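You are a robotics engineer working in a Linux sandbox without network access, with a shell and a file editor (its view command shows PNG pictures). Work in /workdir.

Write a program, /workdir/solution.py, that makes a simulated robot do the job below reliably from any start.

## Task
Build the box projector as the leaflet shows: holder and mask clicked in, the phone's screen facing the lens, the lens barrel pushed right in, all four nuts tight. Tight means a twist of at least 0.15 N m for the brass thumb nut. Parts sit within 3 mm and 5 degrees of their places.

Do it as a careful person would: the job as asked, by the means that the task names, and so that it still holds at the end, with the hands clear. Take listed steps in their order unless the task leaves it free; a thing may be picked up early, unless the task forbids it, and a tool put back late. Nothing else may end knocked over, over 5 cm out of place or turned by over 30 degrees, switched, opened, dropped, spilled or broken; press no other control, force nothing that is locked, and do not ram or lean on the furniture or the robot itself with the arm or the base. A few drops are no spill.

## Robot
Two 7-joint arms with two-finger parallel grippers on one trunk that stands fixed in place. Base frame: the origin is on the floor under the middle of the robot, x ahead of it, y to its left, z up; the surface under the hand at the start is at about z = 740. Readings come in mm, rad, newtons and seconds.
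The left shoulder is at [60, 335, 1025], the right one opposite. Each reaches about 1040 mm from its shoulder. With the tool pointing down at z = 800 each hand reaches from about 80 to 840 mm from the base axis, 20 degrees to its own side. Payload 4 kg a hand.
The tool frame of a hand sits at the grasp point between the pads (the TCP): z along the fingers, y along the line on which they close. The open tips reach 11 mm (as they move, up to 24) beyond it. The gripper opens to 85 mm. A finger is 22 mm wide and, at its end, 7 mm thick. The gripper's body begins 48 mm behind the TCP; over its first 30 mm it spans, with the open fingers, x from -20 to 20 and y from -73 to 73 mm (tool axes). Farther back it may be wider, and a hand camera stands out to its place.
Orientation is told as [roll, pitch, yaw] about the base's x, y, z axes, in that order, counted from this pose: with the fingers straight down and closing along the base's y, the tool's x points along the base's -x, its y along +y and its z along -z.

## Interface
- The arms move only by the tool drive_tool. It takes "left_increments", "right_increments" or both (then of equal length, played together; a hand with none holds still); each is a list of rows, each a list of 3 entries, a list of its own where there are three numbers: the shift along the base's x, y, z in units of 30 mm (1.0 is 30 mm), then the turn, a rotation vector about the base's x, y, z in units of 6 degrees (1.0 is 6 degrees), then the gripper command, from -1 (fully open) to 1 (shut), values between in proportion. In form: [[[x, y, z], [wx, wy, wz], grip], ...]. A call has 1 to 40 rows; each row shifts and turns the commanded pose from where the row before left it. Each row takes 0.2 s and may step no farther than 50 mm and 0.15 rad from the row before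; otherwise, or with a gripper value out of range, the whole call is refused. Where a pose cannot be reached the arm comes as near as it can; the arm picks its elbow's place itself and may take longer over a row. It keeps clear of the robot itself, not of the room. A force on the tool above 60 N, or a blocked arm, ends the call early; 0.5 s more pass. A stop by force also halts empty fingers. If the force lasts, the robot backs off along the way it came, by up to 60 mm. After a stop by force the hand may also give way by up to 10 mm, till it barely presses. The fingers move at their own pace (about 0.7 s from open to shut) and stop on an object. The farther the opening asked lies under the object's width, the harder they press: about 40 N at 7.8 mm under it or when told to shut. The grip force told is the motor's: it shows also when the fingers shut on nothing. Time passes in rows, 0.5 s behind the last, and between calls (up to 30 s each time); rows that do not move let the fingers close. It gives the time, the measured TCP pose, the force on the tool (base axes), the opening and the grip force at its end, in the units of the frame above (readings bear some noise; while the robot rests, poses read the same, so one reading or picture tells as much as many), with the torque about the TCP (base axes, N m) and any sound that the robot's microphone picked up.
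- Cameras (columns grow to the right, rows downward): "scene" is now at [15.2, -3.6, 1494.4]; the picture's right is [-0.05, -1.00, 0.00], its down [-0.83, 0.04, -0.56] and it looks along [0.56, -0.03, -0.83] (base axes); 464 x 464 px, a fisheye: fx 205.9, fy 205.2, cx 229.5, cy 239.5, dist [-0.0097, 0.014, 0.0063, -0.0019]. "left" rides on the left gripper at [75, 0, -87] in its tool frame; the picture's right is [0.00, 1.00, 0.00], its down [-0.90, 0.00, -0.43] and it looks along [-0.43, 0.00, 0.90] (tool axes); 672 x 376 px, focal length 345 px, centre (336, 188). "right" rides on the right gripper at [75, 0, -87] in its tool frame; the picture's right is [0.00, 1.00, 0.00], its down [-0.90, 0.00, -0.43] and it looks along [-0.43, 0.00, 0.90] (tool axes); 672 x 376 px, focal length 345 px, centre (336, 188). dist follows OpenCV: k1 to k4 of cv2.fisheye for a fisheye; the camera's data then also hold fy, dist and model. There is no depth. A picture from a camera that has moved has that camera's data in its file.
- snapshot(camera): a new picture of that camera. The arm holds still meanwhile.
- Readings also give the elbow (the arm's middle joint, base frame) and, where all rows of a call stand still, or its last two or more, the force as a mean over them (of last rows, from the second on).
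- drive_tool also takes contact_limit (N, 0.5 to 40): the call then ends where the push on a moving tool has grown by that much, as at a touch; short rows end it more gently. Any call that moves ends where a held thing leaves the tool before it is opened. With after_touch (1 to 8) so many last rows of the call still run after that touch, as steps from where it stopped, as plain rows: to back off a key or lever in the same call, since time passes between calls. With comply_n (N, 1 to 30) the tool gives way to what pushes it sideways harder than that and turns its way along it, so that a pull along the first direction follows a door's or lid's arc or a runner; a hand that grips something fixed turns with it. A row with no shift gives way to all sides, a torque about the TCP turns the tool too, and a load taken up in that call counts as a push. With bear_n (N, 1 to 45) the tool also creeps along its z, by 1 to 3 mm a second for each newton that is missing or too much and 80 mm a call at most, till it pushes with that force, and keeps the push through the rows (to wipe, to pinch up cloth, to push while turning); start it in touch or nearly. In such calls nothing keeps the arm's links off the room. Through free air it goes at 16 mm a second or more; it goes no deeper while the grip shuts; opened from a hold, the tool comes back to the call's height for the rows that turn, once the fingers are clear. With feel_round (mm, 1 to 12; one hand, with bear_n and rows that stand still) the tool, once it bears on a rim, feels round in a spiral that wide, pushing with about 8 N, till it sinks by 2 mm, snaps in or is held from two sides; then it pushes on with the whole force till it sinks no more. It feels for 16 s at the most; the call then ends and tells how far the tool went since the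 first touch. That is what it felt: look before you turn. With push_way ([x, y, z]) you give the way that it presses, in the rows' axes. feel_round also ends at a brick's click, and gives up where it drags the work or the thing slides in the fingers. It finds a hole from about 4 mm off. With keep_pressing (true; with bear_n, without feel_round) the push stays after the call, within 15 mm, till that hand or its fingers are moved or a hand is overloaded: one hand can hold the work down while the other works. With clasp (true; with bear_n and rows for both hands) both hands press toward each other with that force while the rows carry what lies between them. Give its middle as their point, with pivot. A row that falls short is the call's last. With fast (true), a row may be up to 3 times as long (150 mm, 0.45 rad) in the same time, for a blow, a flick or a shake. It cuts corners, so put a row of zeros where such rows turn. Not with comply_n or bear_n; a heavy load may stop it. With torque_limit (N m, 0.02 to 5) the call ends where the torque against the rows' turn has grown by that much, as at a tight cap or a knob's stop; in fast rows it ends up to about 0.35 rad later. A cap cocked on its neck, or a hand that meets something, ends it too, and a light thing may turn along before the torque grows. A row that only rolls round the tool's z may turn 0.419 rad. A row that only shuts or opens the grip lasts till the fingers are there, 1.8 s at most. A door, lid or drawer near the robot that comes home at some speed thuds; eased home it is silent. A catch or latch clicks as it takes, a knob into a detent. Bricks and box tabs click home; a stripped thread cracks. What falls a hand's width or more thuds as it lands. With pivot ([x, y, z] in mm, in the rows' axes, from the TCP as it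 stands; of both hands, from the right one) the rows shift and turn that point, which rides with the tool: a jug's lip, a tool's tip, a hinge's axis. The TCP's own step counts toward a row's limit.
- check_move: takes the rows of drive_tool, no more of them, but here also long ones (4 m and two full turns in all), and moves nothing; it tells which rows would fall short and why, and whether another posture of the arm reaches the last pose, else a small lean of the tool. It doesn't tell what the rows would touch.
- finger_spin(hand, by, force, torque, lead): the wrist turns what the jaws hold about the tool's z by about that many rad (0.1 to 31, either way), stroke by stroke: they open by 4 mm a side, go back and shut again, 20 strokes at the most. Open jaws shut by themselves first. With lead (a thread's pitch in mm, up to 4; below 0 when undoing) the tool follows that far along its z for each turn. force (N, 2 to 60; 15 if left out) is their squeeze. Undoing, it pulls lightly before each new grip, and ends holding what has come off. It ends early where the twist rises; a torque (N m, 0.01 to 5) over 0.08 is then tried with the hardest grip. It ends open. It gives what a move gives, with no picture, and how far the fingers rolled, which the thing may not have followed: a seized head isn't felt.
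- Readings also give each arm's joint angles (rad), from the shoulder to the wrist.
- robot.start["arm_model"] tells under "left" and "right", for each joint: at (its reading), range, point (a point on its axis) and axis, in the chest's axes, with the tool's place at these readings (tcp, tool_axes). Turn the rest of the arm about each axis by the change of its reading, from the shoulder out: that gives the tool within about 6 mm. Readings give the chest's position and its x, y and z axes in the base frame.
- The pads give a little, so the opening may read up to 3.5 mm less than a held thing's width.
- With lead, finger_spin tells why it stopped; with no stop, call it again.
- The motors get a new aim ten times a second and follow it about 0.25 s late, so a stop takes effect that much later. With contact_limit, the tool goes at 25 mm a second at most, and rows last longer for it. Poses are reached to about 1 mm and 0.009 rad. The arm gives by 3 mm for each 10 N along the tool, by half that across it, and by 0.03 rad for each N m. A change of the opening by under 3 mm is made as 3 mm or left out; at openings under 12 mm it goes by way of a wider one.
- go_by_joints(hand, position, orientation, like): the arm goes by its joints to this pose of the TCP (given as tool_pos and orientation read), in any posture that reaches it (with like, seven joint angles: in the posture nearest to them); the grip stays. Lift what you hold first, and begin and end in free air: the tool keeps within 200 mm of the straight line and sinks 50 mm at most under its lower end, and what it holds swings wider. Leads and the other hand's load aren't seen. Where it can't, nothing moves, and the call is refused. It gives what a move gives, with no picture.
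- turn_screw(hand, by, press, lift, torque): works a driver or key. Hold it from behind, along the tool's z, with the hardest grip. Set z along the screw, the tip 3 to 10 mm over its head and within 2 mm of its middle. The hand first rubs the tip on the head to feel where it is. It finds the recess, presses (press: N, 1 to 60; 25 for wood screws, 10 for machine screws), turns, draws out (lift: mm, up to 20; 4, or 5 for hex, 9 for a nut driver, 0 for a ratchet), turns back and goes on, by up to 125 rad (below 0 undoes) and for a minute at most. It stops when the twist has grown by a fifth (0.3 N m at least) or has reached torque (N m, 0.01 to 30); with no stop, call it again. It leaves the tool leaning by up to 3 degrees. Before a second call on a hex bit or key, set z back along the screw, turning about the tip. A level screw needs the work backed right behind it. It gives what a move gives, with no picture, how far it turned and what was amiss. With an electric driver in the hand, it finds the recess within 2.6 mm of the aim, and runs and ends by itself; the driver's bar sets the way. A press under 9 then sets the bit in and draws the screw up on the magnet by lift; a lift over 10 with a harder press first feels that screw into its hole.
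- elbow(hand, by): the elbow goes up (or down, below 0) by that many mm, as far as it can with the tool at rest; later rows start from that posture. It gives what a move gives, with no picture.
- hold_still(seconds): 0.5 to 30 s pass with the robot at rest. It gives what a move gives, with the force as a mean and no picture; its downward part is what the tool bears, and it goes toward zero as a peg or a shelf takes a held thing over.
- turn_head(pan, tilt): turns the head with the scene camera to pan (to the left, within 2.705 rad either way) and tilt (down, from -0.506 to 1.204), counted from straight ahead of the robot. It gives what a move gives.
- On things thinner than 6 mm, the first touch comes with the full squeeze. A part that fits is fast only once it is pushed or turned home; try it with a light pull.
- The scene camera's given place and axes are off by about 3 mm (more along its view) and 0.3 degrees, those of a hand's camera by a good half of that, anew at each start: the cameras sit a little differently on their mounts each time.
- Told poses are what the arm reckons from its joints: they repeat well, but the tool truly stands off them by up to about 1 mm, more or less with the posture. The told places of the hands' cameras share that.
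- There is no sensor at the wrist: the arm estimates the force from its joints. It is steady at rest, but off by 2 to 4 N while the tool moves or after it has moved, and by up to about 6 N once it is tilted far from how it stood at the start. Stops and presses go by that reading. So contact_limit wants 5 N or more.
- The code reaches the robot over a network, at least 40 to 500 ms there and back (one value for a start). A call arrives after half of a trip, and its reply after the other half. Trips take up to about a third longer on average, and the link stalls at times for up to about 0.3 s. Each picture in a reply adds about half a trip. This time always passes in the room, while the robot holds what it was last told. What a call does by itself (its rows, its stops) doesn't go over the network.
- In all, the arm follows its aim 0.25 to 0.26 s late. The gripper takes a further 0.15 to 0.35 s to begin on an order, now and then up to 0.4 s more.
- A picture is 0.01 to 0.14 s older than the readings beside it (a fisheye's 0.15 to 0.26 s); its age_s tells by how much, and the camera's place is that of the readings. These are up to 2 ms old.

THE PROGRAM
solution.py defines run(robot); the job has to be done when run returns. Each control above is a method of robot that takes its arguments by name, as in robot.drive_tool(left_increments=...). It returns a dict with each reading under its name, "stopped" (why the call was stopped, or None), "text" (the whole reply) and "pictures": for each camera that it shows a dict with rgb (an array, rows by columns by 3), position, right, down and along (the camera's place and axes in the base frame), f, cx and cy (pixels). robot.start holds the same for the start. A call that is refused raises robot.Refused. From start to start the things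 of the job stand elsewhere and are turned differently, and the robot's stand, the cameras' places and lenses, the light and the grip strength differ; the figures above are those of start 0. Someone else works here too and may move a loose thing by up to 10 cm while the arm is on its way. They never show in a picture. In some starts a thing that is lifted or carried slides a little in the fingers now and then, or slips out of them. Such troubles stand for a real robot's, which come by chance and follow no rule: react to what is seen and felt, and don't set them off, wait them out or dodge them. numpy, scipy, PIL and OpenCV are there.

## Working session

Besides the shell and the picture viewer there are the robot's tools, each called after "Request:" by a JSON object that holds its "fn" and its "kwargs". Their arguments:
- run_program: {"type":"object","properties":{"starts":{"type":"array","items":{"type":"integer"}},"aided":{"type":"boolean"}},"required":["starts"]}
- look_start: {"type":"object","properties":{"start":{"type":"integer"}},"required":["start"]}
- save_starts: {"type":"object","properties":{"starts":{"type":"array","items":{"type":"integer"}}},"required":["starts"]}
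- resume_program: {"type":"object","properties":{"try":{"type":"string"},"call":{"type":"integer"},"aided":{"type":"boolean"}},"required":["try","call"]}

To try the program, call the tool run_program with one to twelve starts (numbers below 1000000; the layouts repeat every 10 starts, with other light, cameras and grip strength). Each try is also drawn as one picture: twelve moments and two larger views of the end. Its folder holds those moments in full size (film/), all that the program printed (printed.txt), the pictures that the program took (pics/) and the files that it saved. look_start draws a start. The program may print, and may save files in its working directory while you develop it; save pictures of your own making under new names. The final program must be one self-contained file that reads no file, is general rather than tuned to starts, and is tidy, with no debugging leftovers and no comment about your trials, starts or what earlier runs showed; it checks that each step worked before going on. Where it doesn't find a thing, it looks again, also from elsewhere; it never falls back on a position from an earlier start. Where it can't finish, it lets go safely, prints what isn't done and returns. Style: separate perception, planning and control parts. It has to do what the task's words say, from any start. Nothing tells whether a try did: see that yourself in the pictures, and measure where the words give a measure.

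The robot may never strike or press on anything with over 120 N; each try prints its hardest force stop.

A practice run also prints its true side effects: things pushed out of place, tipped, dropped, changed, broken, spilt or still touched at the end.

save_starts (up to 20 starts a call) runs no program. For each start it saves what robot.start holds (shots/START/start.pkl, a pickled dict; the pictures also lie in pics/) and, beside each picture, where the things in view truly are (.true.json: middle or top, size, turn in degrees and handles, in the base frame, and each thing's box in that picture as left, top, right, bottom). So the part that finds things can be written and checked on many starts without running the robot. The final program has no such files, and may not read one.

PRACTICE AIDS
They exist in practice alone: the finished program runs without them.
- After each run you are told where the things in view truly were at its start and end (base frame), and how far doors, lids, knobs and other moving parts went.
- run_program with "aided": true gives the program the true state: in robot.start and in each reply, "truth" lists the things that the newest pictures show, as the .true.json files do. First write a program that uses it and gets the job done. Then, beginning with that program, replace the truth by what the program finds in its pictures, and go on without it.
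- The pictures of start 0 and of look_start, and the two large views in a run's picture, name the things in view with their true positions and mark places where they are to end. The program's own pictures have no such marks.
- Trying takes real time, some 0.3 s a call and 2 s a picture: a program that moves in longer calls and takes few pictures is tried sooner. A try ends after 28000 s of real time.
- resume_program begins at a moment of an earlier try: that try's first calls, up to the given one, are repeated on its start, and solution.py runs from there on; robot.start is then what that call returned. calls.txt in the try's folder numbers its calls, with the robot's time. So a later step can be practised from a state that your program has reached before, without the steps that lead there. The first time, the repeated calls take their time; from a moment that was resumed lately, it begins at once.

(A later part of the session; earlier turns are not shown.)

View /workdir/pics/ends.png

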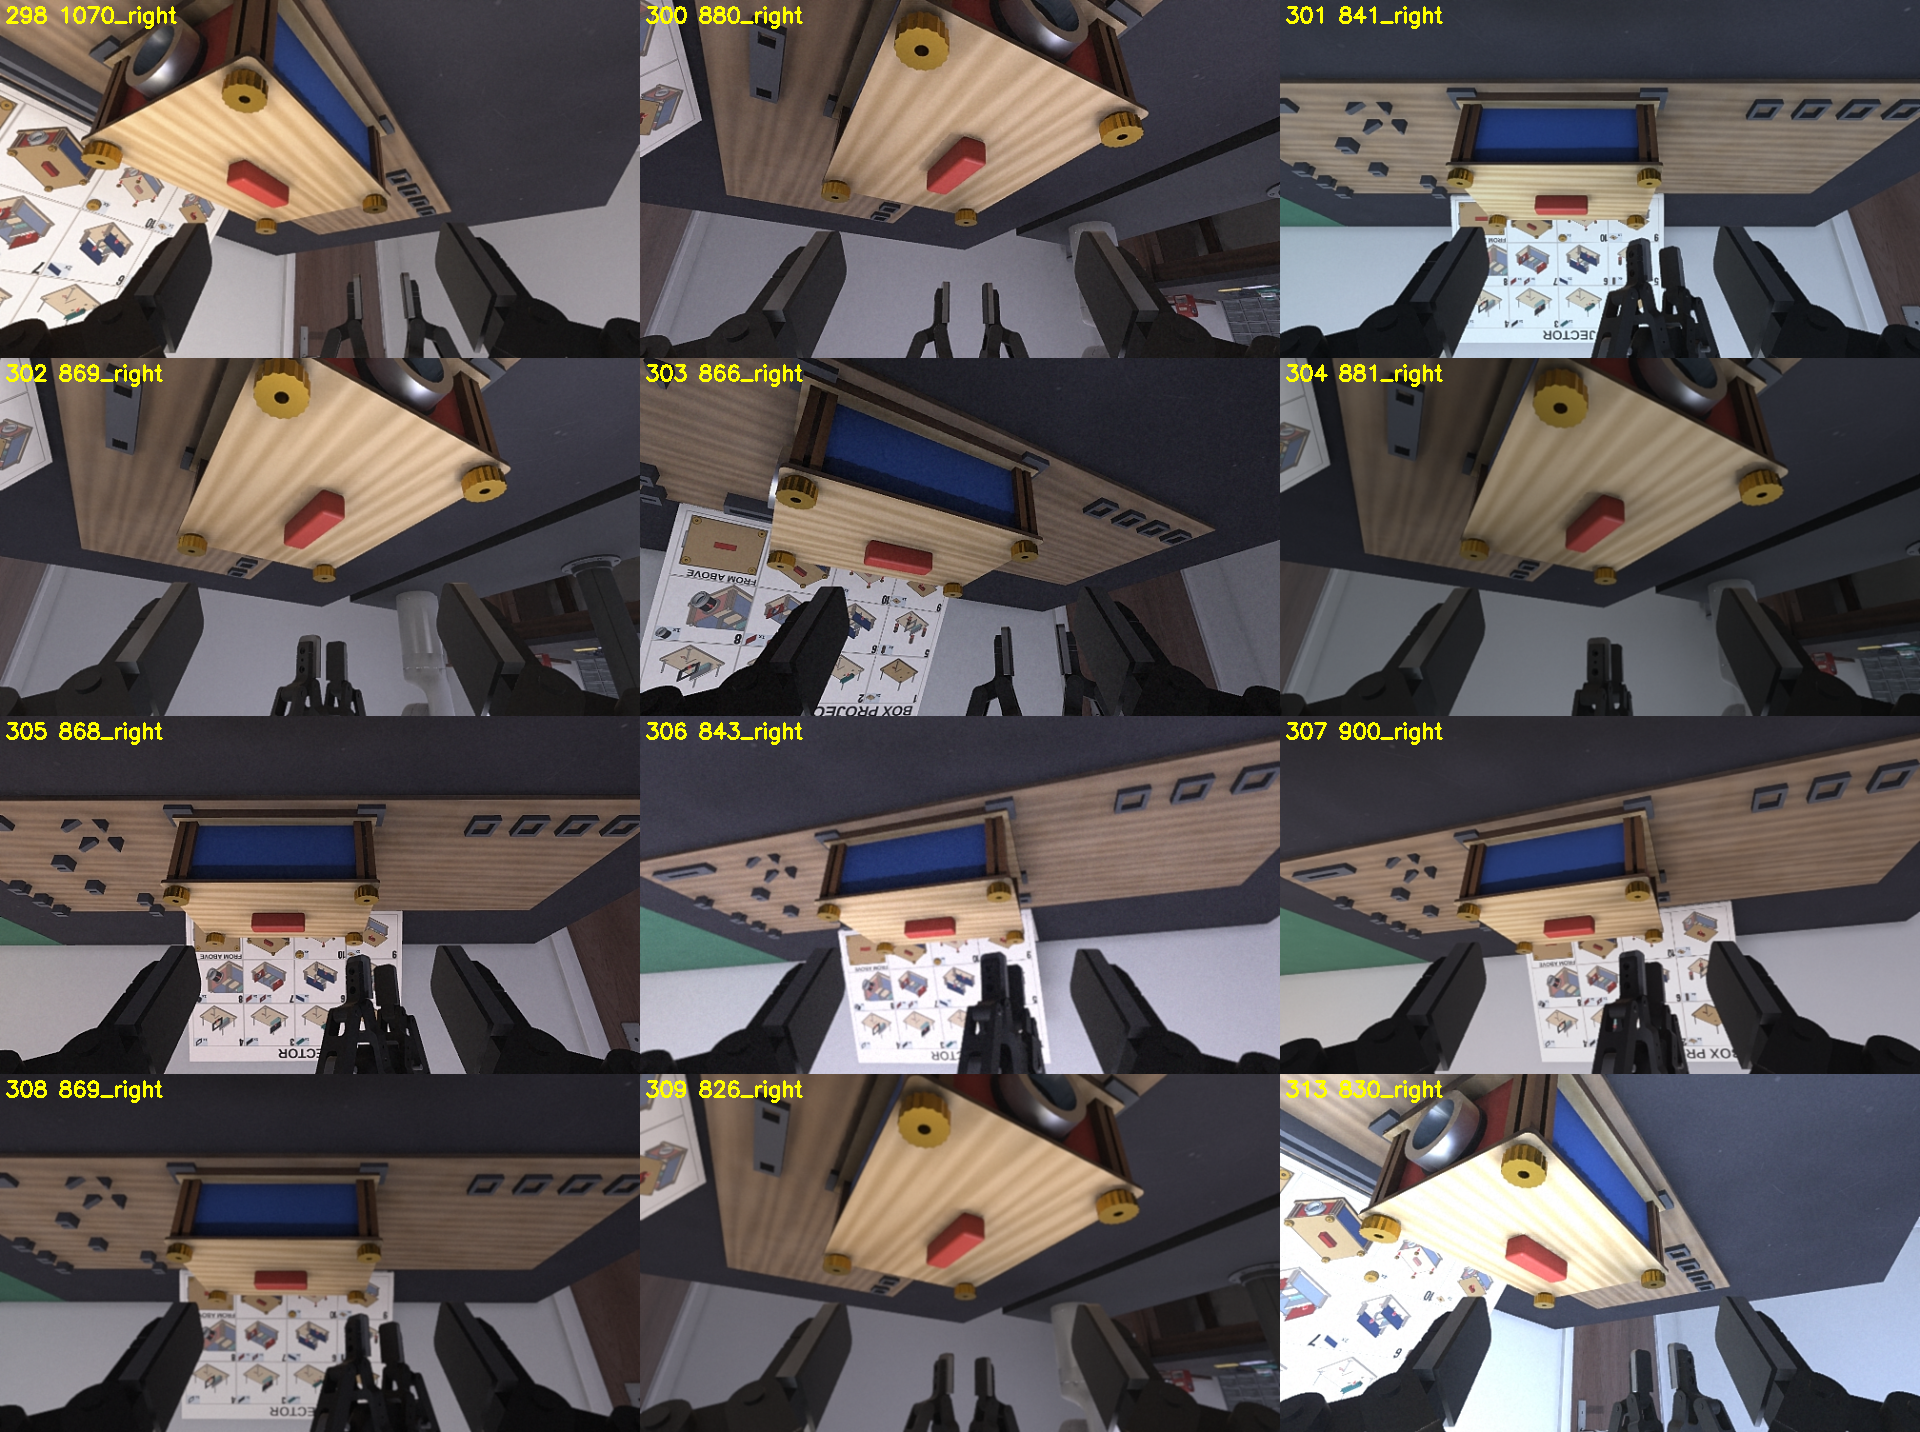

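View /workdir/pics/inner.png

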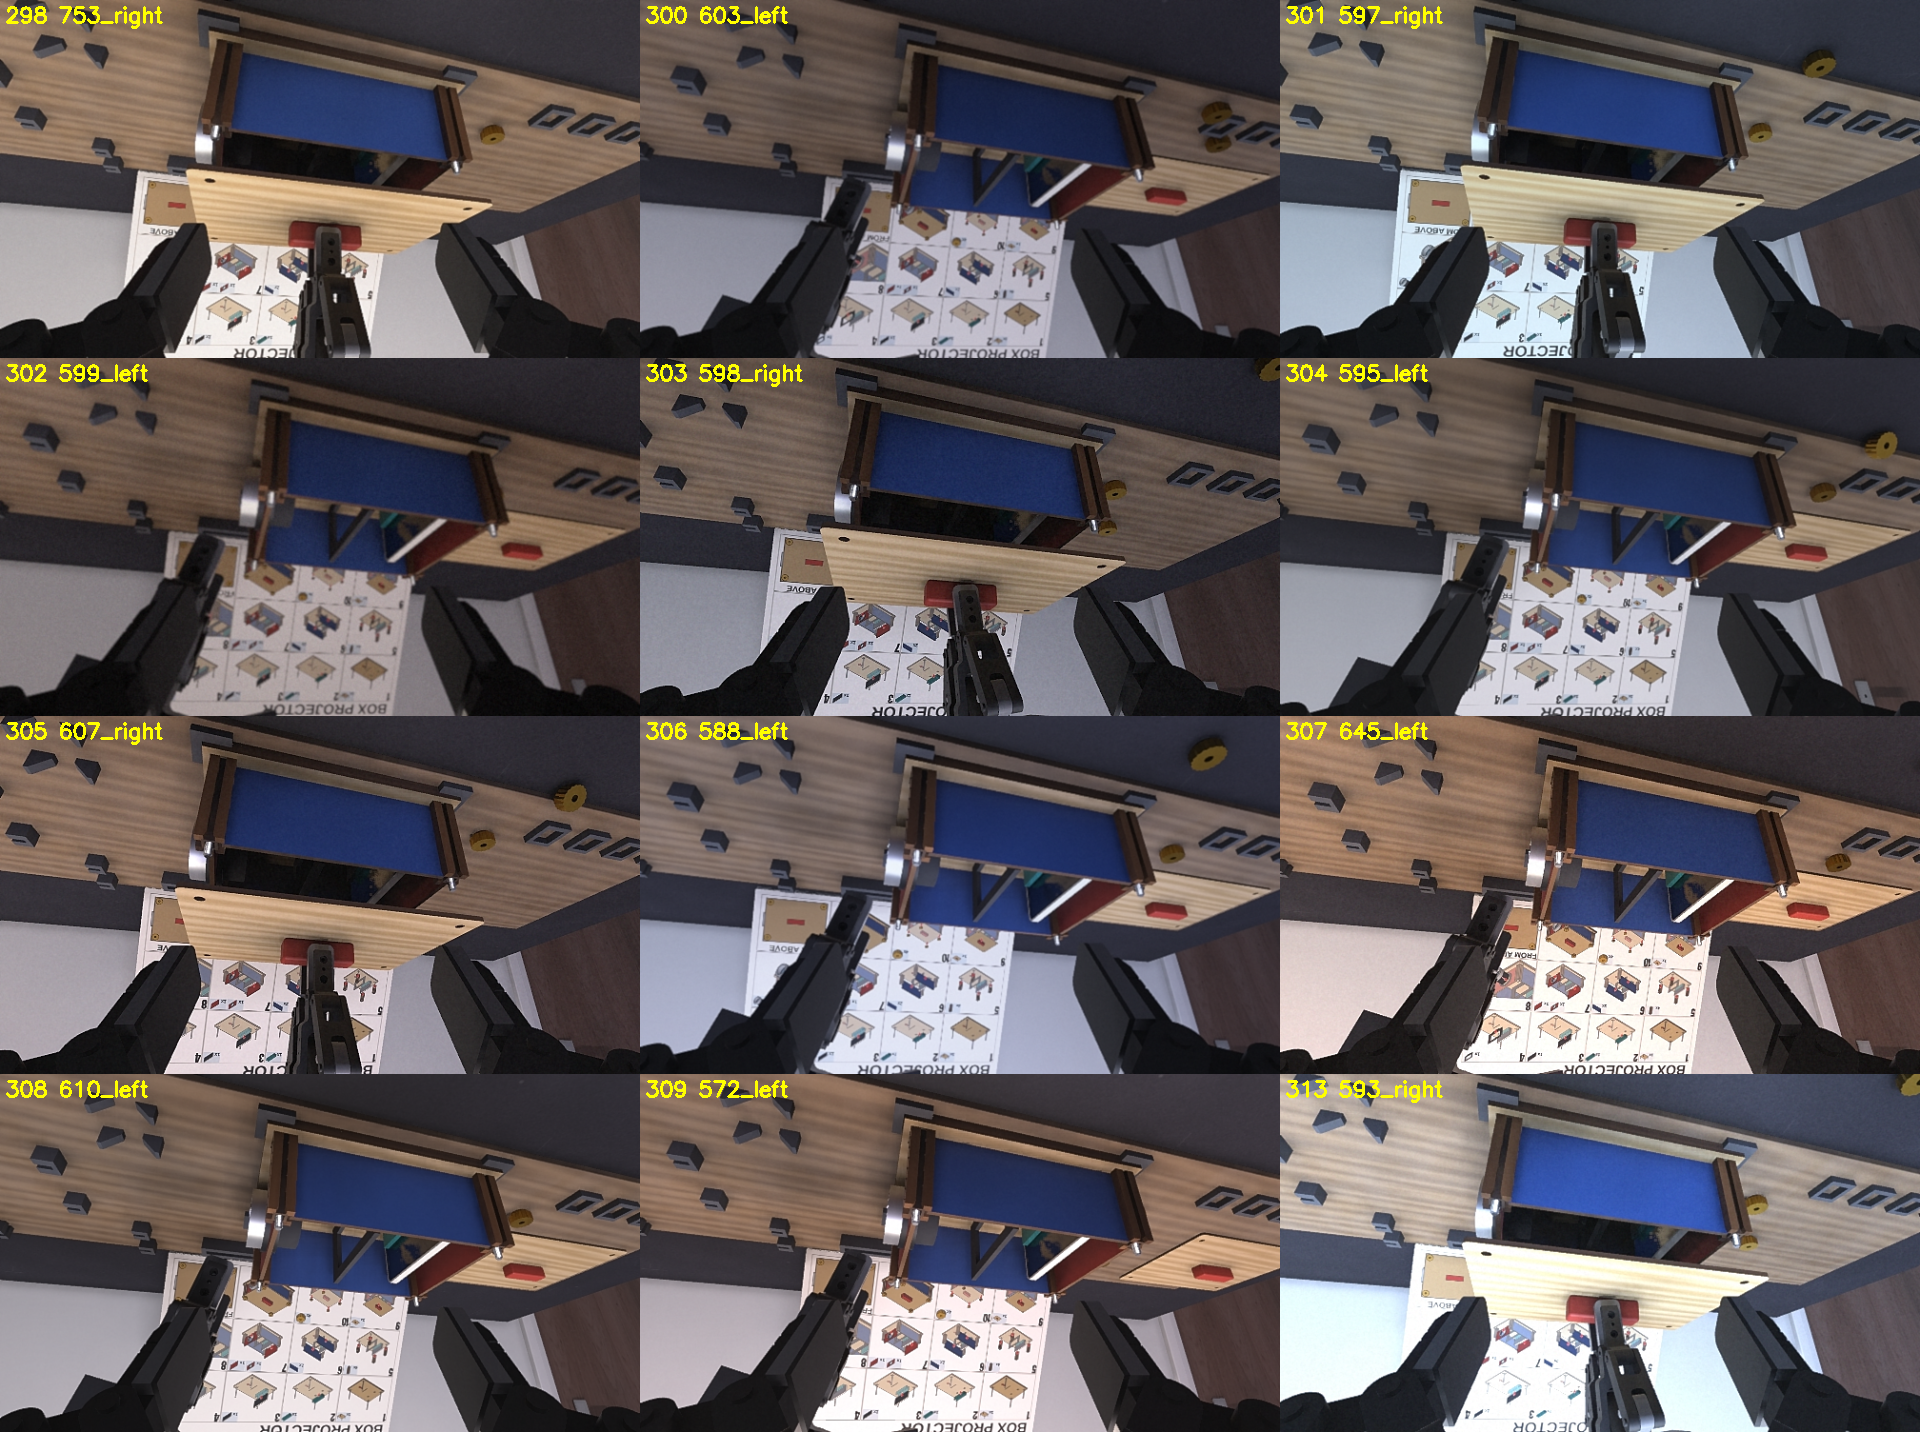

